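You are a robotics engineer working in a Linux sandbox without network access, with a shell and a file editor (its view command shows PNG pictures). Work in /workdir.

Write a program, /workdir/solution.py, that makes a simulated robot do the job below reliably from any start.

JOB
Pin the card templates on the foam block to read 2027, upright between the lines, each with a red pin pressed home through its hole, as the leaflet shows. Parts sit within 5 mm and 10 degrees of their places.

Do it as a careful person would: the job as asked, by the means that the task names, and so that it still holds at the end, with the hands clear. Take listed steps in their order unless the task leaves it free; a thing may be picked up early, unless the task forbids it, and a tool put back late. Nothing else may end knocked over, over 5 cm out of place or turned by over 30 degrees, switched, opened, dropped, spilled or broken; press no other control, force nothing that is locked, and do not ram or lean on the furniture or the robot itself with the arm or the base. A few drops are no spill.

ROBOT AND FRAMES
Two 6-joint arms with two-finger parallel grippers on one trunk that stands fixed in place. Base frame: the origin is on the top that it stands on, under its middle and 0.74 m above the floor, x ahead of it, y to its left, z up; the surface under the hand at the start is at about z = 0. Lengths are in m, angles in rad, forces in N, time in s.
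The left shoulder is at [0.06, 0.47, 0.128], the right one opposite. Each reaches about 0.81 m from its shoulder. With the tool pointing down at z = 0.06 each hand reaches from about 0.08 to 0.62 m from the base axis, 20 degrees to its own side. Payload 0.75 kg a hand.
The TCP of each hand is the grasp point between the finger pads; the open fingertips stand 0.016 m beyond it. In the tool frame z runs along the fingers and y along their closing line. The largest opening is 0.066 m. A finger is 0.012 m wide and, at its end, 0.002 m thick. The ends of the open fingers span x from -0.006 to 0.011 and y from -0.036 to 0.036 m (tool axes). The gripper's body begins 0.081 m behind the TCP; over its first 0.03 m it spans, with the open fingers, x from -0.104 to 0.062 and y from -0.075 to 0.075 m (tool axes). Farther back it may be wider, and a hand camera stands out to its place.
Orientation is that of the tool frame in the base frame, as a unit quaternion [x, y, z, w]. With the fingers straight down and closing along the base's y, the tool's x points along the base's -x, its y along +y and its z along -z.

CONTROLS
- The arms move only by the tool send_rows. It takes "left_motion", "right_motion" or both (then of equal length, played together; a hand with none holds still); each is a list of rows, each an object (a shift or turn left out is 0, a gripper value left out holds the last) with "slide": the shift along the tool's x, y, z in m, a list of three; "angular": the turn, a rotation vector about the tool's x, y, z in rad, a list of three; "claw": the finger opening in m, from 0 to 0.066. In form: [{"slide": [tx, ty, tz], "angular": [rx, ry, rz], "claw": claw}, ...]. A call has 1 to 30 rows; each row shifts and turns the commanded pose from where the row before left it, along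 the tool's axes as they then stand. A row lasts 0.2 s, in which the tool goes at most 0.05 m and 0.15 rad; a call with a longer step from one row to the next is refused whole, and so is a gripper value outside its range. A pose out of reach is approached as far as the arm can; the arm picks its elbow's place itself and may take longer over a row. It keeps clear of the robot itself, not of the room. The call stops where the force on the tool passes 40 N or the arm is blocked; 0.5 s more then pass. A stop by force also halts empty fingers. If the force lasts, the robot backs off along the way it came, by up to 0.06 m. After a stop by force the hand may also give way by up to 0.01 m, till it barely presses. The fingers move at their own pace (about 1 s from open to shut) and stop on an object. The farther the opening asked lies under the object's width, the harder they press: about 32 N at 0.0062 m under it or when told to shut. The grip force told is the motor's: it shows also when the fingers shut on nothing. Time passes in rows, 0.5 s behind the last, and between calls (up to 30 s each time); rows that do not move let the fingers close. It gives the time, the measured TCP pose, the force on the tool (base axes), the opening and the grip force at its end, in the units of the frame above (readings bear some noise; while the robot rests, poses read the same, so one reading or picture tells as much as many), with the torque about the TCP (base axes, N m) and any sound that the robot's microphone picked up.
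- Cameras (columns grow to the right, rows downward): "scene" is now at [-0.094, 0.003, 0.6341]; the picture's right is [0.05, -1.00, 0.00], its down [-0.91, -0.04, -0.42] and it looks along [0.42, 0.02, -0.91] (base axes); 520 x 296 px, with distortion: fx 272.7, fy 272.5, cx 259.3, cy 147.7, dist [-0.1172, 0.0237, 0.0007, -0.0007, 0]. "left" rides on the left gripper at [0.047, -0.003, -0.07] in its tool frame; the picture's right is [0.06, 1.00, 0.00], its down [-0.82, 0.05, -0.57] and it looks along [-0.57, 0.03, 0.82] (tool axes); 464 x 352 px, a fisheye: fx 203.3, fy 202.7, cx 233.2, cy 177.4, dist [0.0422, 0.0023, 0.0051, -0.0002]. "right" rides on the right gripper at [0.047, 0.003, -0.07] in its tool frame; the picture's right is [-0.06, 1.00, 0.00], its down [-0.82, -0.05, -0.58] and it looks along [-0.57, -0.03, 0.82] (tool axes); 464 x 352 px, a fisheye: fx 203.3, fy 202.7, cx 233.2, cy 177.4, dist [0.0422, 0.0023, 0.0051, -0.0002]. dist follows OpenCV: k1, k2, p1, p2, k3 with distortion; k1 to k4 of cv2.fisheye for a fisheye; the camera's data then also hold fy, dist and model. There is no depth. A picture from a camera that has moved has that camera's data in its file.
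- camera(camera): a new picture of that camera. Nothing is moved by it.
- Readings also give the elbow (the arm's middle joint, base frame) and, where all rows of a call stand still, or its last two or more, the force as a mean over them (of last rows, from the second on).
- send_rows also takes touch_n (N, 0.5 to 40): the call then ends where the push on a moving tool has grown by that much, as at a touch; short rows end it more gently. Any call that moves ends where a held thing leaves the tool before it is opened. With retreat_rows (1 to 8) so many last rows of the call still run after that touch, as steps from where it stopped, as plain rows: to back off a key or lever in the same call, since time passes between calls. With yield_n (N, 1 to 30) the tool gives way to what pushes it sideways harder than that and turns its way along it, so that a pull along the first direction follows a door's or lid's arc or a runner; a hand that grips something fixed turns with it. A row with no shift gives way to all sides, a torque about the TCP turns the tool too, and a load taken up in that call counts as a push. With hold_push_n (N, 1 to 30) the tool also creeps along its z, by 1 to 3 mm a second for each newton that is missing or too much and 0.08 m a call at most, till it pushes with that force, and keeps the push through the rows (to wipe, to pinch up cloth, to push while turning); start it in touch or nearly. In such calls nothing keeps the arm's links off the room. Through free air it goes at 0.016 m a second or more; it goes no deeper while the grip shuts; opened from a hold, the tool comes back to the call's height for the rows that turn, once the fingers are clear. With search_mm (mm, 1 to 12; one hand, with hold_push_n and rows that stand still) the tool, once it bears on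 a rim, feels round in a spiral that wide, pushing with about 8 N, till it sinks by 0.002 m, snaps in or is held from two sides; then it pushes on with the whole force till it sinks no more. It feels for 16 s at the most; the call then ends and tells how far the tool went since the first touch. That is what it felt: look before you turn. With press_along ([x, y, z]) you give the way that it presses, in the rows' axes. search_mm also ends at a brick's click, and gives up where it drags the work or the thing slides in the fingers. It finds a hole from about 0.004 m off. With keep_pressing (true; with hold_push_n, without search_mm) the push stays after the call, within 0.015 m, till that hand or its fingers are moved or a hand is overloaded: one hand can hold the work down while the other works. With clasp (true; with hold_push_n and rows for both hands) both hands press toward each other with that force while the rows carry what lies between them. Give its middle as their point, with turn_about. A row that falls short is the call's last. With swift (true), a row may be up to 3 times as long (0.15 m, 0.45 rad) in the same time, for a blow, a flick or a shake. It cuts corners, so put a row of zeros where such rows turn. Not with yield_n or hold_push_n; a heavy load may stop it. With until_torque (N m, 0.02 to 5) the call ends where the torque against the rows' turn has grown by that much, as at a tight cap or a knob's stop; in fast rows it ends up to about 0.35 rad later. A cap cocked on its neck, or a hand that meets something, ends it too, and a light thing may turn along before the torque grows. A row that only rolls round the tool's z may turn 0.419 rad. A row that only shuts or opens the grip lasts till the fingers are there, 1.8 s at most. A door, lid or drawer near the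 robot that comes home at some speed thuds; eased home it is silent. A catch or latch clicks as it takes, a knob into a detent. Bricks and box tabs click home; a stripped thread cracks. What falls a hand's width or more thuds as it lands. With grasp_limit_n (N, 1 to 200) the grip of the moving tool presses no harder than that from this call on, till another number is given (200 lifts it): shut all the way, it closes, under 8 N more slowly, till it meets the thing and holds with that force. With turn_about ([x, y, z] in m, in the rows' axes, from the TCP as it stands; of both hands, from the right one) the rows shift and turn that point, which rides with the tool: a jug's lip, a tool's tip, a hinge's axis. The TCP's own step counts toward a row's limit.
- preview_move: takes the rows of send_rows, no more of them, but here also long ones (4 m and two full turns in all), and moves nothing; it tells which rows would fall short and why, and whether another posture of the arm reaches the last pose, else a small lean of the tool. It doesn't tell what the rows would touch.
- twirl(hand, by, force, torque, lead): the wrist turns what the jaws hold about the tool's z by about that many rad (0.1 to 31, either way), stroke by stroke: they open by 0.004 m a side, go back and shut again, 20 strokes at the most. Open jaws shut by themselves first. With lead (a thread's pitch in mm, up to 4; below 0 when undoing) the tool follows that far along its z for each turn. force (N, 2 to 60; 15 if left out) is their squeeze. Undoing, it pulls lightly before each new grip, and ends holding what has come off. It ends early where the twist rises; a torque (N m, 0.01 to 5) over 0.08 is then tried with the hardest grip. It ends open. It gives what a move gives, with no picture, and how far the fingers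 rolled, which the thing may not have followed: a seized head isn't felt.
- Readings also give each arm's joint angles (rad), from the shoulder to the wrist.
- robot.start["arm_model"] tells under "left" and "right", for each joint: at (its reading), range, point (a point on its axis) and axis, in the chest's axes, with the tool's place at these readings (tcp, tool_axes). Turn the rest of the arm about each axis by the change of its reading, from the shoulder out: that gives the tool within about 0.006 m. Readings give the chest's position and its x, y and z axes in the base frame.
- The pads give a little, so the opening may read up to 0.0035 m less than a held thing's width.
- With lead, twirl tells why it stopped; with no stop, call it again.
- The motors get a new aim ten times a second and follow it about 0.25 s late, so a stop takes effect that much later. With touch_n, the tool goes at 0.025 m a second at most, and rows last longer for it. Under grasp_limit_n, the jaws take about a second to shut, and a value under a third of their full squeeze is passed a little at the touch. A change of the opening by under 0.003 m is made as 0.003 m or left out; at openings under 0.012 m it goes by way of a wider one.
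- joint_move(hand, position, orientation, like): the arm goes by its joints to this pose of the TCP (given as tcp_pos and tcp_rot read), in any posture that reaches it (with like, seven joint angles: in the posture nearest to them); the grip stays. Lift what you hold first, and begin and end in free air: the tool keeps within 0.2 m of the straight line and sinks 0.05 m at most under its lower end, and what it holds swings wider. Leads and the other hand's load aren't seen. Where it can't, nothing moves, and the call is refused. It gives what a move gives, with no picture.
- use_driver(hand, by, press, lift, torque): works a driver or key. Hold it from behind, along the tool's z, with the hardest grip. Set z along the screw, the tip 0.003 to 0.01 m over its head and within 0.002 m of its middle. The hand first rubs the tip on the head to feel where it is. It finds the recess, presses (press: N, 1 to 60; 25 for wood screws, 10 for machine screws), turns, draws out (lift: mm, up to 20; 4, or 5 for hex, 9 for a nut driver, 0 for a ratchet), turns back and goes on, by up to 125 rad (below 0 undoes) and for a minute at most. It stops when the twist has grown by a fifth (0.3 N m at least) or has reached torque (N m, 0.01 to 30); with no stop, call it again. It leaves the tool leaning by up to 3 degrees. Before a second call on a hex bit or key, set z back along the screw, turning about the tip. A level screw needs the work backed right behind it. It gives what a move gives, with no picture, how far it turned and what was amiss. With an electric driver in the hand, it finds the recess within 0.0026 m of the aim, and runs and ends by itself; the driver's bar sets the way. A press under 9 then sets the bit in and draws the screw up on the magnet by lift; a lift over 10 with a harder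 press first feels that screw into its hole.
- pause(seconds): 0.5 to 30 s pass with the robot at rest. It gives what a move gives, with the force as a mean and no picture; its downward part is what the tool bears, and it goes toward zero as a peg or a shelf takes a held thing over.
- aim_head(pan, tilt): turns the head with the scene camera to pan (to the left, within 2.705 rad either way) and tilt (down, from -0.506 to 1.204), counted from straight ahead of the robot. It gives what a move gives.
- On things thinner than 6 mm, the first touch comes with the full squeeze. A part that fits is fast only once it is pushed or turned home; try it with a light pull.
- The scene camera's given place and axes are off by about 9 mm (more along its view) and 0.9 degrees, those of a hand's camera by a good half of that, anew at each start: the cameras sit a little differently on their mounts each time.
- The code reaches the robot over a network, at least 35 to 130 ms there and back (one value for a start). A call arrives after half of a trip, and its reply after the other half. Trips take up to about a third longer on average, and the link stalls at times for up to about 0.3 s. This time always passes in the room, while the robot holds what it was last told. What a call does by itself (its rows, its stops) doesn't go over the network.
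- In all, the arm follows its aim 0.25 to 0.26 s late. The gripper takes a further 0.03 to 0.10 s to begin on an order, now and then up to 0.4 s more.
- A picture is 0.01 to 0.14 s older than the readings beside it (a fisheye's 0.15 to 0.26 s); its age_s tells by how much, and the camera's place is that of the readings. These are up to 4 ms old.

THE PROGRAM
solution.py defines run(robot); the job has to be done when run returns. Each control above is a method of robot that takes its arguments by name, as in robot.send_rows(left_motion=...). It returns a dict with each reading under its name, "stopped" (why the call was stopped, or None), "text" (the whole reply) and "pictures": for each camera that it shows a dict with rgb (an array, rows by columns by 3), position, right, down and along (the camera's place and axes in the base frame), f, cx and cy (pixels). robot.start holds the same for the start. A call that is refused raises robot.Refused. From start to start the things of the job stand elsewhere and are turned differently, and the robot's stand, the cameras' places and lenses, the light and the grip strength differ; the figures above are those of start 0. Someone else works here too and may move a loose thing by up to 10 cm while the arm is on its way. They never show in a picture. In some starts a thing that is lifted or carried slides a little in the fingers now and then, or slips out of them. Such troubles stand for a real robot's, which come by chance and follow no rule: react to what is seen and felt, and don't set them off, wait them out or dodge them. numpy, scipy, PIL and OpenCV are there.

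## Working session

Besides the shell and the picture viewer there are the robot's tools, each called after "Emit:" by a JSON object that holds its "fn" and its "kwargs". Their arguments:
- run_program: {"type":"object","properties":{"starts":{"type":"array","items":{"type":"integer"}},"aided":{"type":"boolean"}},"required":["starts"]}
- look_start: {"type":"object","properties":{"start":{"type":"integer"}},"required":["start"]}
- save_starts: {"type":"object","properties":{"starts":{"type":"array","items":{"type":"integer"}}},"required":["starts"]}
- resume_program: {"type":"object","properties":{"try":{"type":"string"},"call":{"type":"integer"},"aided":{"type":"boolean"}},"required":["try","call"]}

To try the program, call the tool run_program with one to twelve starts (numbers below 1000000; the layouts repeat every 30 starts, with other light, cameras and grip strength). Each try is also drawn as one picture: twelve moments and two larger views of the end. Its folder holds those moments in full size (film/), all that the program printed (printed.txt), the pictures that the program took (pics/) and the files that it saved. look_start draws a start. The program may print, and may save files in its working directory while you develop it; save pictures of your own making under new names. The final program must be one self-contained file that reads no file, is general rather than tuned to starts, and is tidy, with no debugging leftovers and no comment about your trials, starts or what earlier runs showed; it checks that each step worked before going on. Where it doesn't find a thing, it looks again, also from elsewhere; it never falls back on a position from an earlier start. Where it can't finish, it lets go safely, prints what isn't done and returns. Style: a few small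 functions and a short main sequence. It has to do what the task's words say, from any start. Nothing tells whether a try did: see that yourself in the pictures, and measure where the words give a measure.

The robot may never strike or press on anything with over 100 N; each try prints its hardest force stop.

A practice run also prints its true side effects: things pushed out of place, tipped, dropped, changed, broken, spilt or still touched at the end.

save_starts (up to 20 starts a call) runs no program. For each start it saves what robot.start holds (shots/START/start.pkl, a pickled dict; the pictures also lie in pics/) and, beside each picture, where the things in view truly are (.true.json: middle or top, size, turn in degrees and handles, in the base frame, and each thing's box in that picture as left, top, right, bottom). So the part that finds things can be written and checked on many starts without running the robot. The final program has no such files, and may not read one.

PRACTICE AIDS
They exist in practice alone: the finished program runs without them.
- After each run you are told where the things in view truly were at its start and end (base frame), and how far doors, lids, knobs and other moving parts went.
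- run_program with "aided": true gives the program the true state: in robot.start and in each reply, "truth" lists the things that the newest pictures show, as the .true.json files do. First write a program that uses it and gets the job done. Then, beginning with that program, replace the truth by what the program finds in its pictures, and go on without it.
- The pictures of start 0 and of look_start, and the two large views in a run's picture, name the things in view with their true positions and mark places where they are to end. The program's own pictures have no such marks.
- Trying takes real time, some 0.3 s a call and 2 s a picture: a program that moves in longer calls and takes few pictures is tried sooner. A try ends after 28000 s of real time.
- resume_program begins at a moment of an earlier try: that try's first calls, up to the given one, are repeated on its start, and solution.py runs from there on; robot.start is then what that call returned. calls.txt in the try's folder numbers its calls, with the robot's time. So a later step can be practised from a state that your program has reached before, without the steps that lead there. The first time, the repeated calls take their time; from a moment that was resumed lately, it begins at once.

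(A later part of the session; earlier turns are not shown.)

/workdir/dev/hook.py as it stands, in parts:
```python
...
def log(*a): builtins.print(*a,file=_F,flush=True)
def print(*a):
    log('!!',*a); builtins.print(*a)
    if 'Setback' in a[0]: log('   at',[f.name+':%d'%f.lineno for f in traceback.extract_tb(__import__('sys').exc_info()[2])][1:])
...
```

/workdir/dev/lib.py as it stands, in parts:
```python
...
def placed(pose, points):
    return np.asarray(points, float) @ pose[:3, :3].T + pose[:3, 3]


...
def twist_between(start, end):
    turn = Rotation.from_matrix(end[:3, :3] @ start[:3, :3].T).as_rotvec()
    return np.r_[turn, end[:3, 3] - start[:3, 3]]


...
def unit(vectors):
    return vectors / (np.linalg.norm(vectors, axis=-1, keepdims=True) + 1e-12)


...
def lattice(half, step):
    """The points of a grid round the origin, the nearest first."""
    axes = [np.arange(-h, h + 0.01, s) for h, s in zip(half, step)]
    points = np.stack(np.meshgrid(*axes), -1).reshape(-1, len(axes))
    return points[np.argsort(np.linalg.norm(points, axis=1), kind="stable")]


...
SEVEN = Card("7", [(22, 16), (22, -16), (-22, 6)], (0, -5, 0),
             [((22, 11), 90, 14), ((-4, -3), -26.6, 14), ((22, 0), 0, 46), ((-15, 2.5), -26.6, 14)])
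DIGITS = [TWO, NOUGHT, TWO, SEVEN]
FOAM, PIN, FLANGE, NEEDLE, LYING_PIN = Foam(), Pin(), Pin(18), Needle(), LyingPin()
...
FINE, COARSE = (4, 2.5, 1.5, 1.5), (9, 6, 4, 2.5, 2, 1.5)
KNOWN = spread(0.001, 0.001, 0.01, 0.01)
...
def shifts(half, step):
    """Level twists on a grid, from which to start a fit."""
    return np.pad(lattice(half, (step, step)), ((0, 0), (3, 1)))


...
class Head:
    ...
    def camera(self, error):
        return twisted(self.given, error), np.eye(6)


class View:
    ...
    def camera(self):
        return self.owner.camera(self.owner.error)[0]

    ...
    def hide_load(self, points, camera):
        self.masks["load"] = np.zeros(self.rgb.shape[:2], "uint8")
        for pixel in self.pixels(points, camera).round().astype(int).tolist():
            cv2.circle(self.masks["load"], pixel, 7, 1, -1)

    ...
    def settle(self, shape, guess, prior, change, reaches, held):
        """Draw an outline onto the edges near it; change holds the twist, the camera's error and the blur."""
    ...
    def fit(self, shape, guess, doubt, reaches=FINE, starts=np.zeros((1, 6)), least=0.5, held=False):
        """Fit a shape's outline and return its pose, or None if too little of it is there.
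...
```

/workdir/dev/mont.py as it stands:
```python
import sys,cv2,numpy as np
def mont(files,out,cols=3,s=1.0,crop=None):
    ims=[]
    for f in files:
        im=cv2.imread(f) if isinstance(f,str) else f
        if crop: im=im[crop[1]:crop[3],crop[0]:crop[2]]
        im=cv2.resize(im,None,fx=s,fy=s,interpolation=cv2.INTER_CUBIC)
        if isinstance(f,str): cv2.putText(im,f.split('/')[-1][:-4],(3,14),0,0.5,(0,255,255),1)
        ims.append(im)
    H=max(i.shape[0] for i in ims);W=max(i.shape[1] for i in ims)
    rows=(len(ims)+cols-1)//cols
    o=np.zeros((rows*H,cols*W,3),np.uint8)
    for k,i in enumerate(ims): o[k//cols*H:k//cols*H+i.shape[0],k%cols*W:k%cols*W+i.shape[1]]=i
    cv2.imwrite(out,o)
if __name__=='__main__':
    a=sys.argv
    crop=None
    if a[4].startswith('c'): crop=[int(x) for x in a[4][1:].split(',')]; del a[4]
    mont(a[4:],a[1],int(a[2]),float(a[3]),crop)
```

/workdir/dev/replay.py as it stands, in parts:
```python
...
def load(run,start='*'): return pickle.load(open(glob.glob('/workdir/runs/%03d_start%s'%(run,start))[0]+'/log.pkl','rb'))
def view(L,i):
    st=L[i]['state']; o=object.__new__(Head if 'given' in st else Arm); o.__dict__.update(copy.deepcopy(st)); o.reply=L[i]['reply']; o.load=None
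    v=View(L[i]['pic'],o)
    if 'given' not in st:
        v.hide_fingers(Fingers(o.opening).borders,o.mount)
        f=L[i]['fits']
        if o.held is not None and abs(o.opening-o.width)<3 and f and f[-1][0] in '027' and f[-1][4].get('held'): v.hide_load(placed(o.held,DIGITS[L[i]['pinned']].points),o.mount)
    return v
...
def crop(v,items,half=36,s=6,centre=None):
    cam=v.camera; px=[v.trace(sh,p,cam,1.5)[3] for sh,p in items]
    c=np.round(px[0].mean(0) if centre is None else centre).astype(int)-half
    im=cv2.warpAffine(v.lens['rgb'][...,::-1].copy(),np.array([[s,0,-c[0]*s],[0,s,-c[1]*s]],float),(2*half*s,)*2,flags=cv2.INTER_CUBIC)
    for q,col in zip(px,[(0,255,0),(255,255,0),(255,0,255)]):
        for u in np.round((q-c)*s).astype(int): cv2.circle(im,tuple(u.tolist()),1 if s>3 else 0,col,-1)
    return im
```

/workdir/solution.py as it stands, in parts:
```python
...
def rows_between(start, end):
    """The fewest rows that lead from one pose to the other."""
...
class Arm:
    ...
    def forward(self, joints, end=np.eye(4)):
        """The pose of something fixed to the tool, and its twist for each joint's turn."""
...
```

```bash
cd /workdir/dev; cat > c12.py <<'E'
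from replay import *
L=load(28,109); l=L[97]
v=view(L,97); c0=v.camera; v.hide_load(placed(v.owner.held,SEVEN.points),v.owner.mount)
cam,basis=v.owner.camera(v.owner.error); print('cam sd',np.sqrt(np.diag(basis@v.owner.cov@basis.T))*[57,57,57,1,1,1])
prior=np.linalg.inv(block_diag(KNOWN,v.owner.cov,[[0.04]]))
res=[]
for st in shifts((30,30),10):
    r=v.settle(FOAM,l['foam'],prior,np.pad(st,(0,10)),COARSE[:4],False)
    c=v.owner.camera(v.owner.error+r[2][6:-1])[0]; res.append((round(r[0]),round(r[1],2),st[3:5],twist_between(c0,c)*[57,57,57,1,1,1],round(r[2]@prior@r[2])))
for r in sorted(res,key=lambda r:-r[0])[:8]: print(r)
for k in (1,4,16):
  for reaches in (COARSE[:4],(14,*COARSE)):
    w=copy.deepcopy(v); w.owner.cov=w.owner.cov+np.diag([0]*6+[k*4.]*3)
    p=w.fit(FOAM,l['foam'],KNOWN,reaches,shifts((20,20),10),least=0); print(k,reaches,w.match,twist_between(c0,w.camera)*[57,57,57,1,1,1])
cv2.imwrite('/workdir/v/m.png',np.hstack([crop(v,[(FOAM,l['foam'])],110,4,(220,110)),crop(w,[(FOAM,l['foam'])],110,4,(220,110))]))
E
python3 c12.py
```

```text
cam sd [ 1.76  1.01  1.65  9.78  4.66 10.73]
(38, np.float64(0.59), array([10.,  0.]), array([-0.56,  0.03,  0.25, -0.72,  0.86,  8.43]), 1)
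(35, np.float64(0.51), array([0., 0.]), array([-0.63,  0.11,  0.32, -0.58,  0.77,  8.61]), 1)
(35, np.float64(0.51), array([  0., -10.]), array([-0.61,  0.11,  0.33, -0.58,  0.82,  8.62]), 1)
(35, np.float64(0.51), array([ 0., 10.]), array([-0.62,  0.11,  0.32, -0.58,  0.8 ,  8.62]), 1)
(35, np.float64(0.51), array([  0., -20.]), array([-0.62,  0.11,  0.33, -0.58,  0.82,  8.63]), 1)
(35, np.float64(0.41), array([-20.,   0.]), array([-0.45, -1.08,  0.25, 11.92,  5.93, 11.82]), 5)
(35, np.float64(0.51), array([  0., -30.]), array([-0.61,  0.11,  0.33, -0.58,  0.82,  8.63]), 1)
(34, np.float64(0.45), array([-10.,  10.]), array([-2.13, -1.37,  0.57, 10.94, -1.95, 10.92]), 3)
1 (9, 6, 4, 2.5) 0.578125 [-0.57  0.03  0.24 -0.72  0.71  8.4 ]
1 (14, 9, 6, 4, 2.5, 2, 1.5) 0.9444444444444444 [ 0.7   0.9   0.41  3.25  0.36 -9.05]
4 (9, 6, 4, 2.5) 0.59375 [-0.47  0.03  0.25 -0.72  0.69  8.54]
4 (14, 9, 6, 4, 2.5, 2, 1.5) 0.9438202247191011 [ 0.68  0.9   0.41  3.25  0.44 -9.08]
16 (9, 6, 4, 2.5) 0.6 [-0.24 -0.09  0.25 -1.03  0.68  9.04]
16 (14, 9, 6, 4, 2.5, 2, 1.5) 0.9431818181818182 [ 0.7   0.96  0.4   3.36  0.73 -9.11]
```

View /workdir/v/m.png

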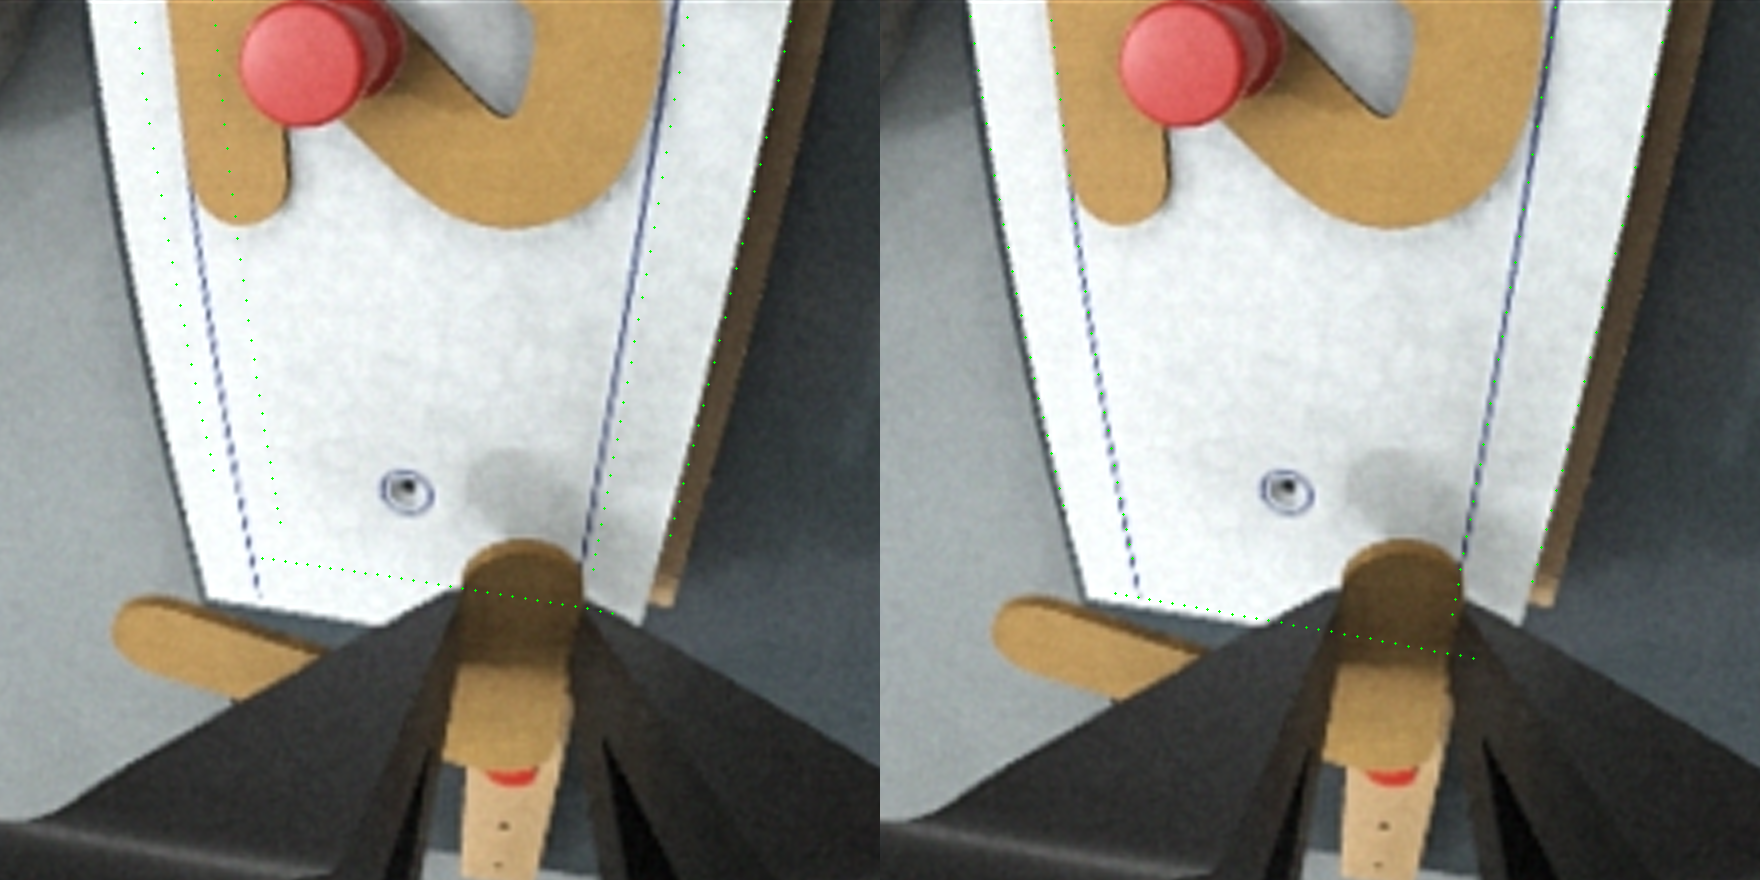

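```bash
cd /workdir/dev; cat > c13.py <<'E'
from replay import *
import time
rng=np.random.default_rng(1)
S3=np.pad(lattice((10,10,10),(10,10,10)),((0,0),(3,0)))
V={'now':(COARSE[:4],shifts((10,10),10)),'3d':(COARSE[:4],S3),'14':((14,*COARSE[:4]),shifts((10,10),10)),'both':((14,*COARSE[:4]),S3)}
res={k:[] for k in V}; T={k:0 for k in V}; nat=[]
for d in sorted(glob.glob('/workdir/runs/028_start*')):
    L=pickle.load(open(d+'/log.pkl','rb')); last={}
    for i,l in enumerate(L):
        f=l['fits']; side=l['state'].get('side')
        if not side: continue
        j=l['state']['joints']; moved=np.abs(j-last.get(side,j)).max(); last[side]=j
        if f and f[0][0]=='Foam' and len(f[0][3][0])==4 and moved>0.25:
            v=view(L,i); o=v.owner
            if o.held is not None and o.width>12 and abs(o.opening-o.width)<3: v.hide_load(placed(o.held,DIGITS[l['pinned']].points),o.mount)
            g=copy.deepcopy(v); g.fit(FOAM,l['foam'],KNOWN,*V['both'],least=0); e=(g.camera-v.camera)[:3,3]; nat.append(e)
            if np.abs(e).max()>10: print(d[-12:],i,side,l['pinned'],e,'%.2f %.2f'%(f[0][6],g.match))
            o.error=g.owner.error+np.r_[np.zeros(6),unit(rng.normal(size=3))*14]; o.cov=o.cov+np.diag([0]*6+[25]*3)
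            for k,a in V.items():
                w=copy.deepcopy(v); t=time.time(); w.fit(FOAM,l['foam'],KNOWN,*a,least=0); T[k]+=time.time()-t
                res[k].append(np.linalg.norm((w.camera-g.camera)[:3,3]))
print(len(nat),np.std(nat,0))
for k in V: r=np.array(res[k]); print(k,(r>3).sum(),(r>6).sum(),'%.2fs'%(T[k]/len(r)))
E
python3 c13.py
```

```text
142 [1.51 1.45 1.89]
now 19 6 0.12s
3d 18 4 0.35s
14 18 4 0.13s
both 18 4 0.40s
```

```bash
cd /workdir; sed -n '220,230p' runs/028_start108/calls.txt | cut -c1-420; grep -c . runs/028_start108/calls.txt
```

```text
220 296.1 s send_rows
221 297.7 s send_rows
222 299.3 s send_rows
223 300.9 s send_rows
224 302.5 s send_rows
225 303.6 s send_rows
226 305.8 s send_rows
227 305.9 s camera
228 309.6 s send_rows
229 310.6 s send_rows
230 315.4 s send_rows
395
```

```bash
cd /workdir/dev; cat > r1.py <<'E'
from replay import *
mode=sys.argv[1]
L=load(28,108); a=view(L,76).owner
S={s['n']:s for s in pickle.load(open('/workdir/runs/028_start108/sends.pkl','rb'))}
def rows(aims):
    P=[a.forward(x)[0] for x in aims]; return [r for p,q in zip(P,P[1:]) for r in rows_between(p,q)]
calls=[]
for n in range(220,225):
    p,q=S[n-1]['aim'],S[n]['aim']; calls.append(dict(right_motion=rows([p]+[p+(q-p)*t for t in (.25,.5,.75,1,1)])))
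p,q=S[225]['aim'],S[226]['aim']
def op(w):
    r=rows([p,p,p]); r[0]['claw']=w; return dict(right_motion=r,grasp_limit_n=200)
calls.append(op(float(mode)/1000))
calls.append(dict(right_motion=rows([p]+[p+(q-p)*t for t in (.3,.5,.7,.85,1,1,1)])))
open('/workdir/solution.py','w').write('''
CALLS=%r
def run(robot):
    def show(tag):
        r=robot.camera(camera="left"); robot.camera(camera="right")
        print(tag,[(t["name"][-6:],t["centre"],t["yaw"],t["tilt"]) for t in r["truth"] if "nought" in t["name"] or "pin" in t["name"] and abs(t["centre"][1]-0.082)<0.01])
    show("start")
    for i,c in enumerate(CALLS):
        r=robot.send_rows(**c); show((220+i,r["right_opening"],r["right_ft_force"][2],"snap" in r["text"]))
'''%calls)
E
python3 r1.py 22; (cat > c14.py <<'E'
from replay import *
S3=np.pad(lattice((10,10,10),(10,10,10)),((0,0),(3,0)))
n=0
for d in sorted(glob.glob('/workdir/runs/028_start*')):
    L=pickle.load(open(d+'/log.pkl','rb'))
    for i,l in enumerate(L):
        f=l['fits']
        if f and f[0][0]=='Foam' and 'side' in l['state'] and len(f[0][3][0])==4:
            v=view(L,i); o=v.owner; n+=1
            if o.held is not None and o.width>12 and abs(o.opening-o.width)<3: v.hide_load(placed(o.held,DIGITS[l['pinned']].points),o.mount)
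            w=copy.deepcopy(v); v.fit(FOAM,l['foam'],KNOWN,COARSE[:4],shifts((10,10),10),least=0); w.fit(FOAM,l['foam'],KNOWN,(14,*COARSE[:4]),shifts((10,10),10),least=0)
            e=(w.camera-v.camera)[:3,3]
            if np.linalg.norm(e)>0.7: print(d[-12:],i,o.side,l['pinned'],e,'%.2f %.2f'%(v.match,w.match),flush=True)
print(n)
E
nohup python3 c14.py > c14.out 2>&1 &)
```

```text
(no output)
```

Emit:
{"fn": "resume_program", "kwargs": {"try": "028_start108", "call": 219, "aided": true}}

```text
start 108: the program ran to its end; ended at 307 s after 23 calls; force stops 0; side effects: none; picture: runs/029_start108/film.png
truly, at the start (base frame, m): punched card two middle [0.245, 0.232, 0.019], turned -90.0 degrees; punched card nought middle [0.141, 0.232, 0.019], turned -90.0 degrees; punched card two middle [0.141, 0.308, 0.019], turned -90.0 degrees; punched card seven middle [0.245, 0.308, 0.019], turned -90.0 degrees; red push pin middle [0.153, -0.136, 0.029], turned -90.0 degrees; red push pin middle [0.153, -0.164, 0.029], turned -90.0 degrees; red push pin middle [0.153, -0.192, 0.029], turned -90.0 degrees; red push pin middle [0.153, -0.22, 0.029], turned -90.0 degrees; template leaflet middle [0.458, 0.035, 0.133], turned -91.0 degrees; template work board middle [0.193, 0.05, 0.014], turned -90.0 degrees; ruled foam block middle [0.131, 0.05, 0.032], turned -90.0 degrees
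truly, at the end (base frame, m): punched card two middle [0.132, 0.143, 0.054], turned -92.0 degrees; punched card nought middle [0.131, 0.078, 0.054], turned -85.0 degrees; punched card two middle [0.141, 0.308, 0.019], turned -90.0 degrees; punched card seven middle [0.245, 0.308, 0.019], turned -90.0 degrees; red push pin middle [0.153, -0.136, 0.029], turned -90.0 degrees; red push pin middle [0.153, -0.164, 0.029], turned -90.0 degrees; red push pin middle [0.153, 0.081, 0.056], turned -106.0 degrees; red push pin middle [0.126, 0.145, 0.056], turned -107.0 degrees; ruled foam block middle [0.131, 0.05, 0.032], turned -90.0 degrees; template work board middle [0.193, 0.05, 0.014], turned -90.0 degrees; template leaflet middle [0.458, 0.035, 0.133], turned -91.0 degrees
start [('nought', [0.13, 0.077, 0.054], -85.0, 0), ('sh pin', [0.153, 0.08, 0.067], -105.0, 3)]
(220, 0.0112, 6.6, False) [('nought', [0.13, 0.078, 0.054], -85.0, 0), ('sh pin', [0.153, 0.08, 0.066], -105.0, 3)]
(221, 0.0112, 7.0, False) [('nought', [0.131, 0.078, 0.054], -85.0, 0), ('sh pin', [0.153, 0.08, 0.062], -106.0, 3)]
(222, 0.0112, 4.7, False) [('nought', [0.131, 0.078, 0.054], -85.0, 0), ('sh pin', [0.153, 0.08, 0.058], -106.0, 3)]
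(223, 0.0112, 7.6, True) [('nought', [0.13, 0.078, 0.053], -85.0, 0), ('sh pin', [0.153, 0.08, 0.055], -106.0, 3)]
(224, 0.0112, 0.2, False) [('nought', [0.131, 0.079, 0.053], -85.0, 0), ('sh pin', [0.153, 0.082, 0.056], -106.0, 3)]
(225, 0.022, -1.8, False) [('nought', [0.131, 0.078, 0.054], -85.0, 0), ('sh pin', [0.153, 0.081, 0.056], -106.0, 0)]
(226, 0.022, -3.4, False) [('nought', [0.131, 0.078, 0.054], -85.0, 0), ('sh pin', [0.153, 0.081, 0.056], -106.0, 0)]
```

```bash
cd /workdir && cat mk.sh && wc -l src/* && cat dev/c14.out | tail -40
```

```text
#!/bin/bash
# usage: mk.sh final | mk.sh dev [extra hook files]
cd /workdir
cat src/p[1-8]*.py > dev/lib.py
if [ "$1" = final ]; then cp dev/lib.py solution.py; else shift; cat dev/lib.py dev/hook.py "$@" > solution.py; fi
python3 -m py_compile solution.py
   94 src/p1_geom.py
  198 src/p2_shapes.py
  169 src/p3_view.py
  224 src/p4_arm.py
   39 src/p5_find.py
  171 src/p6_bench.py
  140 src/p7_cards.py
  224 src/p8_pins.py
 1259 total
028_start109 97 left 3 [  3.28  -4.42 -17.44] 0.59 0.84
692
```

```bash
cd /workdir && cat src/p1_geom* src/p2_shapes* src/p3_view*
```

```text
"""Pin the card digits 2027 on the ruled foam block.

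The left hand lays each card over its hole, the right hand presses a pin
through it. Things are measured by fitting their outlines to the pictures; the
same fits tell how far each arm truly is from its readings.

Lengths are in mm. A pose is a 4x4 matrix; a twist is a turn (rad) and a shift.
"""
from itertools import islice, product

import cv2
import numpy as np
from scipy.linalg import block_diag
from scipy.ndimage import map_coordinates
from scipy.spatial.transform import Rotation

DEG = np.pi / 180
UP = np.array([0.0, 0.0, 1.0])


class Trouble(Exception):
    """A step that did not work."""


# ---------------------------------------------------------------- poses

def frame(position=(0, 0, 0), turn=(0, 0, 0)):
    pose = np.eye(4)
    pose[:3, :3] = cv2.Rodrigues(np.array(turn, float))[0]
    pose[:3, 3] = position
    return pose


def yawed(position, yaw):
    return frame(position, UP * yaw)


def placed(pose, points):
    return np.asarray(points, float) @ pose[:3, :3].T + pose[:3, 3]


def inverse(pose):
    return np.linalg.inv(pose)


def shifted(pose, shift):
    return frame(shift) @ pose


def raised(pose, height):
    return shifted(pose, UP * height)


def twisted(pose, twist):
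    """The pose turned about its own origin and shifted, both in base axes."""
    return frame(pose[:3, 3] + twist[3:], twist[:3]) @ frame(-pose[:3, 3]) @ pose


def twist_between(start, end):
    turn = Rotation.from_matrix(end[:3, :3] @ start[:3, :3].T).as_rotvec()
    return np.r_[turn, end[:3, 3] - start[:3, 3]]


def yaw_of(pose):
    return np.arctan2(pose[1, 0], pose[0, 0])


def tilt_of(pose):
    return np.arccos(np.clip(pose[2, 2], -1, 1))


def distance(one, other):
    """How far apart two points are, seen from above."""
    return np.hypot(*(one[:2] - other[:2]))


def unit(vectors):
    return vectors / (np.linalg.norm(vectors, axis=-1, keepdims=True) + 1e-12)


def spread(tilt, yaw, side, height):
    """The covariance of a pose that is unsure by so many degrees and mm."""
    return np.diag([tilt * DEG, tilt * DEG, yaw * DEG, side, side, height]) ** 2


def rotated(options, turns):
    return [*options[turns % len(options):], *options[:turns % len(options)]]


def lattice(half, step):
    """The points of a grid round the origin, the nearest first."""
    axes = [np.arange(-h, h + 0.01, s) for h, s in zip(half, step)]
    points = np.stack(np.meshgrid(*axes), -1).reshape(-1, len(axes))
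    return points[np.argsort(np.linalg.norm(points, axis=1), kind="stable")]


# ---------------------------------------------------------------- the kit

BOARD_Z, REST_Z, RAIL_Z, FOAM_Z = 11.0, 18.0, 28.0, 53.0
BOXES = [(62, 0, 135, 300, BOARD_Z), (0, 0, 52, 147, RAIL_Z), (0, 0, 42, 132, FOAM_Z),
         (22, -228, 13, 54, RAIL_Z), (320, 0, 100, 240, 100),
         *[(x, y, 23, 10, REST_Z) for x in (10, 114) for y in (182, 258)]]
HOLES = np.array([[-6, 94.5, 0], [22, 31.5, 0], [-6, -31.5, 0], [0, -99.5, 0]])
SLOTS = np.array([[0, 94.5, 0], [0, 31.5, 0], [0, -31.5, 0], [0, -94.5, 0]])


def line_points(start, end, count):
    """Points along a straight edge, each with the edge's direction."""
    start, end = np.array(start, float), np.array(end, float)
    points = start + np.linspace(0.08, 0.92, count)[:, None] * (end - start)
    return np.c_[points, np.tile(unit(end - start), (count, 1))]


def ring_points(centre, radius, count):
    angle = np.arange(count) * 2 * np.pi / count
    out = np.c_[np.cos(angle), np.sin(angle), 0 * angle]
    return np.c_[centre + radius * out, np.cross(UP, out)]


def outward(edges, eye):
    """Points and normals of edges that run anticlockwise round a thing, as seen from the eye."""
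    return edges[:, :3], unit(np.cross(edges[:, :3] - eye, edges[:, 3:]))


class Shape:
    """A thing with an outline; colour() gives an image in which it is brighter than its ground."""
    GRAIN, RADIUS, HIDDEN_BY = 1.0, 40, ["fingers"]

    def dark_lines(self, eye, reach):
        return np.zeros((0, 3)), np.zeros((0, 3))

    @staticmethod
    def merit(contrast, inside):
        """How much an edge looks like one of this thing."""
        return contrast


class Foam(Shape):
    """The block with the rings round some holes, from the middle of its top: x up the digits, y to the left."""
    HALF, TOP, RADIUS, GRAIN = np.array([42.0, 132.0]), 0.0, 160, 3.0
    HIDDEN_BY, name = ["fingers", "load"], "block"

    def __init__(self, holes=()):
        x, y = self.HALF
        corners = [(x, -y, 0), (x, y, 0), (-x, y, 0), (-x, -y, 0), (x, -y, 0)]
        rim = [line_points(a, b, count) for a, b, count in zip(corners, corners[1:], (60, 30, 60, 30))]
        self.edges = np.vstack(rim + [ring_points(hole, 4.6, 24) * [1, 1, 1, -1, -1, -1] for hole in holes])
        self.lines = np.vstack([line_points((x, -145, 0), (x, 145, 0), 70) for x in (-30, 30)])

    def beyond(self, points):
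        return (np.abs(points) - self.HALF).max(1)

    @staticmethod
    def colour(rgb):
        return rgb.min(axis=2)

    @staticmethod
    def merit(contrast, inside):
        return np.minimum(contrast, 40) * inside ** 4

    def outline(self, eye):
        return outward(self.edges, eye)

    def dark_lines(self, eye, reach):
        return outward(self.lines, eye) if reach < 5 else super().dark_lines(eye, reach)


class Card(Shape):
    """A digit, from the middle of its underside: a round-ended stroke along a path.

    A grip is a point, the heading along which the fingers stand, and the width between them.
    """
    TOP, STROKE, SQUEEZE, GRIP_HEIGHT = 2.0, 7.0, 10, -2.3

    def __init__(self, name, path, hole, grips):
        self.name, self.path, self.hole, self.grips = name, np.array(path, float), np.array(hole), grips
        grid = np.stack(np.meshgrid(np.arange(-32, 32), np.arange(-26, 26)), -1).reshape(-1, 2) + 0.01
        away = self.from_path(grid)
        near = np.abs(np.linalg.norm(away, axis=1) - self.STROKE) < 0.4
        normals = unit(away[near])
        points = grid[near] - away[near] + self.STROKE * normals
        free = self.beyond(points + 2 * normals) > 1.7
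        self.points, self.normals = (np.c_[a[free], np.zeros(free.sum())] for a in (points, normals))

    def from_path(self, points):
        """The vector to each point from the nearest point of the stroke's middle line."""
        start, step = self.path[:-1], np.diff(self.path, axis=0)
        away = points[:, None] - start
        away -= np.clip((away * step).sum(2) / (step * step).sum(1), 0, 1)[..., None] * step
        return away[np.arange(len(points)), np.linalg.norm(away, axis=2).argmin(1)]

    def beyond(self, points):
        return np.linalg.norm(self.from_path(points), axis=1) - self.STROKE

    @staticmethod
    def colour(rgb):
        return rgb[..., 0] - rgb[..., 2]

    def outline(self, eye):
        wall_shows = ((eye - self.points) * self.normals).sum(1) > 0
        points = self.points + np.where(wall_shows, 0.65, 1.0)[:, None] * self.TOP * UP
        return outward(np.c_[points, np.cross(UP, self.normals)], eye)


class Pin(Shape):
    """A push pin's head up to some height, from the pin's point, z toward the head."""
    PROFILE = np.array([[15.0, 6.2], [18.0, 6.2], [19.0, 4.9], [29.3, 4.9], [29.4, 6.5], [31.6, 6.5]])
    MIDDLE, SQUEEZE, HIDDEN_BY, name, points = 23.3, 200, [], "pin", np.zeros((1, 3))

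    def __init__(self, height=np.inf):
        self.height = height

    def covers(self, eye, points):
        """Whether the sight lines through these points meet the head."""
        rays = points[:, None] + unit(points - eye)[:, None] * np.arange(-24, 24.1, 0.3)[:, None]
        radius = np.interp(rays[..., 2], *self.PROFILE.T, left=-1, right=-1)
        return (np.hypot(rays[..., 0], rays[..., 1]) < radius).any(1)

    @staticmethod
    def flanks(eye, radius, low, high):
        swing = np.arccos(min(radius / (np.hypot(*eye[:2]) + 1e-9), 1))
        feet = [placed(yawed(0, np.arctan2(eye[1], eye[0]) + turn), [radius, 0, 0]) for turn in (swing, -swing)]
        return np.vstack([line_points(foot + UP * a, foot + UP * b, int(high - low))
                          for foot, (a, b) in zip(feet, [(low, high), (high, low)])])

    @staticmethod
    def colour(rgb):
        return rgb[..., 0] - 1.5 * rgb[..., 1]

    def outline(self, eye):
        edges = [ring_points(UP * height, radius, 40) for height, radius in self.PROFILE[[0, 1, 4, 5]]]
        edges += [self.flanks(eye, radius, low, high)
                  for (low, radius), (high, _) in self.PROFILE.reshape(3, 2, 2)]
        points, normals = outward(np.vstack(edges), eye)
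        ahead, behind = (self.covers(eye, points + step * normals) for step in (0.35, -0.35))
        normals[ahead] *= -1
        keep = (ahead != behind) & ~self.covers(eye, points + 1.2 * normals) & (points[:, 2] <= self.height)
        return points[keep], normals[keep]


class Needle(Pin):
    """The part of a pin's needle that shows past the head."""

    @staticmethod
    def colour(rgb):
        return -rgb[..., 0]

    def outline(self, eye):
        edges = np.vstack([self.flanks(eye, 0.95, low, low + 10.5) for low in (3, 3.5)])
        return outward(edges[~self.covers(eye, edges[:, :3] + UP)], eye)


class LyingPin(Pin):
    """A pin on its side, from the ground under the middle of its head, x toward its point."""
    AXIS = frame((Pin.MIDDLE, 0, 6.35), (0, -90 * DEG, 0))
    GRIP_HEIGHT, grips, points = 1.0, [((0, 0), 0, 12)], np.array([[8.0, 0, 0], [-8, 0, 0]])

    def outline(self, eye):
        points, normals = super().outline(placed(inverse(self.AXIS), eye))
        return placed(self.AXIS, points), normals @ self.AXIS[:3, :3].T


class Fingers(Shape):
    """The fingers in the tool frame, as the hand's camera sees them."""
    BORDER = np.array([[32, 90, -75], [25, 35, -44], [18, 20, -27], [12.2, 7.7, 0.4], [8.84, 0.53, 16.8],
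                       [-0.87, 0, 15.6], [-7.6, 1.74, -4.25], [-22, 3, -48], [-30, 4, -100], [-30, 90, -120]])
    HIDDEN_BY, name = [], "pair of fingertips"

    def __init__(self, opening):
        self.borders = [(self.BORDER + [0, opening / 2, 0]) * [1, side, 1] for side in (1, -1)]
        self.edges = np.vstack([line_points(a, b, count) for c in (self.borders[0][3:7], self.borders[1][6:2:-1])
                                for a, b, count in zip(c, c[1:], (14, 8, 14))])

    @staticmethod
    def colour(rgb):
        return -np.minimum(rgb.max(axis=2), 150)

    def outline(self, eye):
        return outward(self.edges, eye)


ROUND = np.linspace(0, 2 * np.pi, 41)
TWO = Card("2", [(13, 15), (19.4, 10.7), (21.8, 7.1), (22.6, -0.4), (20.8, -9.4), (17.5, -13.6),
                 (12.5, -15), (7.1, -13.4), (-22, 16), (-22, -16)], (-6, 0, 0),
           [((12.7, 0), 0, 44), ((0, 0), 90, 58.6), ((-1, -5.2), -45, 14), ((22.4, 1.5), 90, 14), ((-22, -14), 90, 14)])
NOUGHT = Card("0", np.c_[22 * np.cos(ROUND), 15.4 * np.sin(ROUND)], (22, 0, 0),
              [((0, 0), 0, 44.8), ((0, 0), 90, 58), ((12.6, 12.6), -26, 14), ((12.6, -12.6), 26, 14),
               ((-22, 0), 90, 14), ((-12.6, 12.6), 26, 14), ((-12.6, -12.6), -26, 14)])
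SEVEN = Card("7", [(22, 16), (22, -16), (-22, 6)], (0, -5, 0),
             [((22, 11), 90, 14), ((-4, -3), -26.6, 14), ((22, 0), 0, 46), ((-15, 2.5), -26.6, 14)])
DIGITS = [TWO, NOUGHT, TWO, SEVEN]
FOAM, PIN, FLANGE, NEEDLE, LYING_PIN = Foam(), Pin(), Pin(18), Needle(), LyingPin()


# ---------------------------------------------------------------- pictures

FINE, COARSE = (4, 2.5, 1.5, 1.5), (9, 6, 4, 2.5, 2, 1.5)
KNOWN = spread(0.001, 0.001, 0.01, 0.01)


def sample(image, pixels):
    return map_coordinates(image, [pixels[..., 1], pixels[..., 0]], order=1, cval=np.nan)


def picture_pose(picture):
    axes = np.array([picture["right"], picture["down"], picture["along"]], float).T
    return frame(1000 * np.array(picture["position"]), Rotation.from_matrix(axes).as_rotvec())


def shifts(half, step):
    """Level twists on a grid, from which to start a fit."""
    return np.pad(lattice(half, (step, step)), ((0, 0), (3, 1)))


def find_edges(shape, image, pixels, across, is_line, reach):
    """How far outward of each pixel the edge or dark line lies, whether one should show, and whether it does.

    The thin lines need not show: a bright light washes them out.
    """
    steps = np.arange(-reach - 2.5, reach + 2.6, 0.5)
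    cut = sample(image, pixels[:, None] + steps[:, None] * unit(across)[:, None])
    edge = (cut[:, 1:-7] + cut[:, 2:-6] + cut[:, 3:-5] - cut[:, 5:-3] - cut[:, 6:-2] - cut[:, 7:-1]) / 3
    sides = cut[:, :-8], cut[:, 8:]
    line = (sides[0] + sides[1]) / 2 - cut[:, 4:-4]
    steps, response = steps[4:-4], np.where(is_line[:, None], line, edge)
    rows, merit = np.arange(len(pixels)), shape.merit(response, sides[0])
    peak = (response >= np.roll(response, 1, 1)) & (response >= np.roll(response, -1, 1))
    best = np.nan_to_num(merit * (0.01 + peak) * (1 - 0.3 * (steps / reach) ** 2))[:, 1:-1].argmax(1) + 1
    a, b, c = (response[rows, best + i] for i in (-1, 0, 1))
    offset = steps[best] + 0.5 * np.clip((c - a) / np.maximum(2 * (2 * b - a - c), 1e-6), -1, 1)
    seen, merit = np.isfinite(offset), merit[rows, best]
    strong = np.percentile(merit[seen & ~is_line], 85) if (seen & ~is_line).any() else 0
    even = np.abs(sides[0] - sides[1])[rows, best] < 0.8 * b
    found = seen & np.where(is_line, even & (b > 8), (merit > 0.3 * strong) & (b > 12))
    return np.nan_to_num(offset), np.where(is_line, found, seen), found


class Head:
    """The scene camera: its given pose, and what is known of the error in that."""

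    def __init__(self, picture):
        self.given = picture_pose(picture)
        self.error, self.cov = np.zeros(6), spread(1, 1, 9, 15)

    def camera(self, error):
        return twisted(self.given, error), np.eye(6)


class View:
    """A picture, with the head or arm that carries its camera."""

    def __init__(self, picture, owner):
        self.lens, self.owner, self.rgb, self.masks = picture, owner, picture["rgb"].astype("float32"), {}

    @property
    def camera(self):
        return self.owner.camera(self.owner.error)[0]

    def hide_fingers(self, borders, camera):
        """Leave out what lies within these borders or outside the lens's circle."""
        mask = np.ones(self.rgb.shape[:2], "uint8")
        cv2.circle(mask, (int(self.lens["cx"]), int(self.lens["cy"])), mask.shape[1] // 2 - 5, 0, -1)
        for border in borders:
            points = np.linspace(border, np.roll(border, -1, 0), 8, axis=1).reshape(-1, 3)
            cv2.fillPoly(mask, [self.pixels(points, camera).round().astype("int32")], 1)
        self.masks["fingers"] = cv2.dilate(mask, np.ones((3, 3)))

    def hide_load(self, points, camera):
        self.masks["load"] = np.zeros(self.rgb.shape[:2], "uint8")
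        for pixel in self.pixels(points, camera).round().astype(int).tolist():
            cv2.circle(self.masks["load"], pixel, 7, 1, -1)

    def image(self, shape):
        return np.where(sum(self.masks.get(name, 0) for name in shape.HIDDEN_BY), np.nan, shape.colour(self.rgb))

    def pixels(self, points, camera=None):
        x, y, z = np.moveaxis(placed(inverse(self.camera if camera is None else camera), points), -1, 0)
        k, radius = self.lens["dist"], np.hypot(x, y) + 1e-9
        if self.lens["model"] == "fisheye":
            angle = np.arctan2(radius, z)
            scale = angle * np.polyval([*k[::-1], 1], np.minimum(angle ** 2, 2)) / radius
            u, v = x * scale, y * scale
        else:
            x, y = x / z, y / z
            r2 = np.minimum(x * x + y * y, 2)
            scale = np.polyval([k[4], k[1], k[0], 1], r2)
            u = x * scale + 2 * k[2] * x * y + k[3] * (r2 + 2 * x * x)
            v = y * scale + 2 * k[3] * x * y + k[2] * (r2 + 2 * y * y)
        return np.stack([self.lens["f"] * u + self.lens["cx"], self.lens["fy"] * v + self.lens["cy"]], -1)

    def from_above(self, image, centre, half, step=1.0):
        """The image redrawn on the level plane through centre, with each cell's place."""
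        x, y = np.meshgrid(*(np.arange(-h, h + 0.1, step) for h in half), indexing="ij")
        places = centre + np.stack([x, y, 0 * x], -1)
        return np.nan_to_num(sample(image, self.pixels(places))), places

    def behind(self, point, height):
        """The place at this height that shows where the point does."""
        ray = point - self.camera[:3, 3]
        return point + ray * (height - point[2]) / ray[2]

    def trace(self, shape, pose, camera, reach):
        """The shape as it would show: points, normals, which are lines, pixels, pixels per mm outward."""
        eye = placed(inverse(pose), camera[:3, 3])
        edges, lines = shape.outline(eye), shape.dark_lines(eye, reach)
        points, normals = (np.vstack(part) for part in zip(edges, lines))
        points, normals = placed(pose, points), normals @ pose[:3, :3].T
        pixels = self.pixels(points, camera)
        across = 10 * (self.pixels(points + 0.1 * normals, camera) - pixels)
        return points, normals, np.arange(len(points)) >= len(edges[0]), pixels, across

    def settle(self, shape, guess, prior, change, reaches, held):
        """Draw an outline onto the edges near it; change holds the twist, the camera's error and the blur."""
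        image = self.image(shape)
        for reach in reaches:
            pose = twisted(guess, change[:6])
            camera, basis = self.owner.camera(self.owner.error + change[6:-1])
            points, normals, is_line, pixels, across = self.trace(shape, pose, camera, reach)
            offset, seen, found = find_edges(shape, image, pixels, across, is_line, reach)
            by_pose, by_camera = (np.c_[np.cross(points - origin[:3, 3], normals), normals]
                                  * np.linalg.norm(across, axis=1)[:, None] for origin in (pose, camera))
            slope = np.c_[by_pose, -by_camera @ basis * (not held), ~is_line]
            wanted = offset + slope[:, :-1] @ change[:-1]
            for scale in np.linspace(0.6, 0.2, 5) * reach:
                weight = found / (1 + ((wanted - slope @ change) / scale) ** 2) / (0.35 * reach) ** 2
                information = prior + slope.T @ (slope * weight[:, None])
                change = np.linalg.solve(information, slope.T @ (weight * wanted))
        matched, surprise = (found & (np.abs(wanted - slope @ change) < 0.7)).sum(), change @ prior @ change
        match = matched / max(seen.sum(), len(seen) / 5, 12) * (surprise < 60)
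        return matched - surprise / 2, match, change, information

    def fit(self, shape, guess, doubt, reaches=FINE, starts=np.zeros((1, 6)), least=0.5, held=False):
        """Fit a shape's outline and return its pose, or None if too little of it is there.

        The camera's error is refined in the same go, unless the thing moves with the camera.
        """
        owner = self.owner
        prior = np.linalg.inv(block_diag(doubt, owner.cov, [[0.2 ** 2]]))
        tries = [self.settle(shape, guess, prior, np.pad(start, (0, len(prior) - 6)), reaches, held)
                 for start in starts]
        _, self.match, change, information = max(tries, key=lambda result: result[0])
        if self.match < least:
            return None
        cov = np.linalg.inv(information)
        self.doubt, owner.cov, owner.error = cov[:6, :6], cov[6:-1, 6:-1], owner.error + change[6:-1]
        return twisted(guess, change[:6])

    def expect(self, shape, *where, **options):
        """Fit a shape that has to be there."""
        pose = self.fit(shape, *where, **options)
        if pose is None:
            raise Trouble(f"the {shape.name} is not seen where it should be")
        return pose

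    def slide(self, shape, guess, moves):
        """The guess, moved to where the shape's outline has the most contrast."""
        image = self.image(shape)
        points, _, _, _, across = self.trace(shape, guess, self.camera, np.inf)
        pixels, step = self.pixels(points + moves[:, None]), 2.5 * unit(across)
        contrast = np.nan_to_num(sample(image, pixels - step) - sample(image, pixels + step))
        return shifted(guess, moves[np.clip(contrast, -50, 50).mean(1).argmax()])
```

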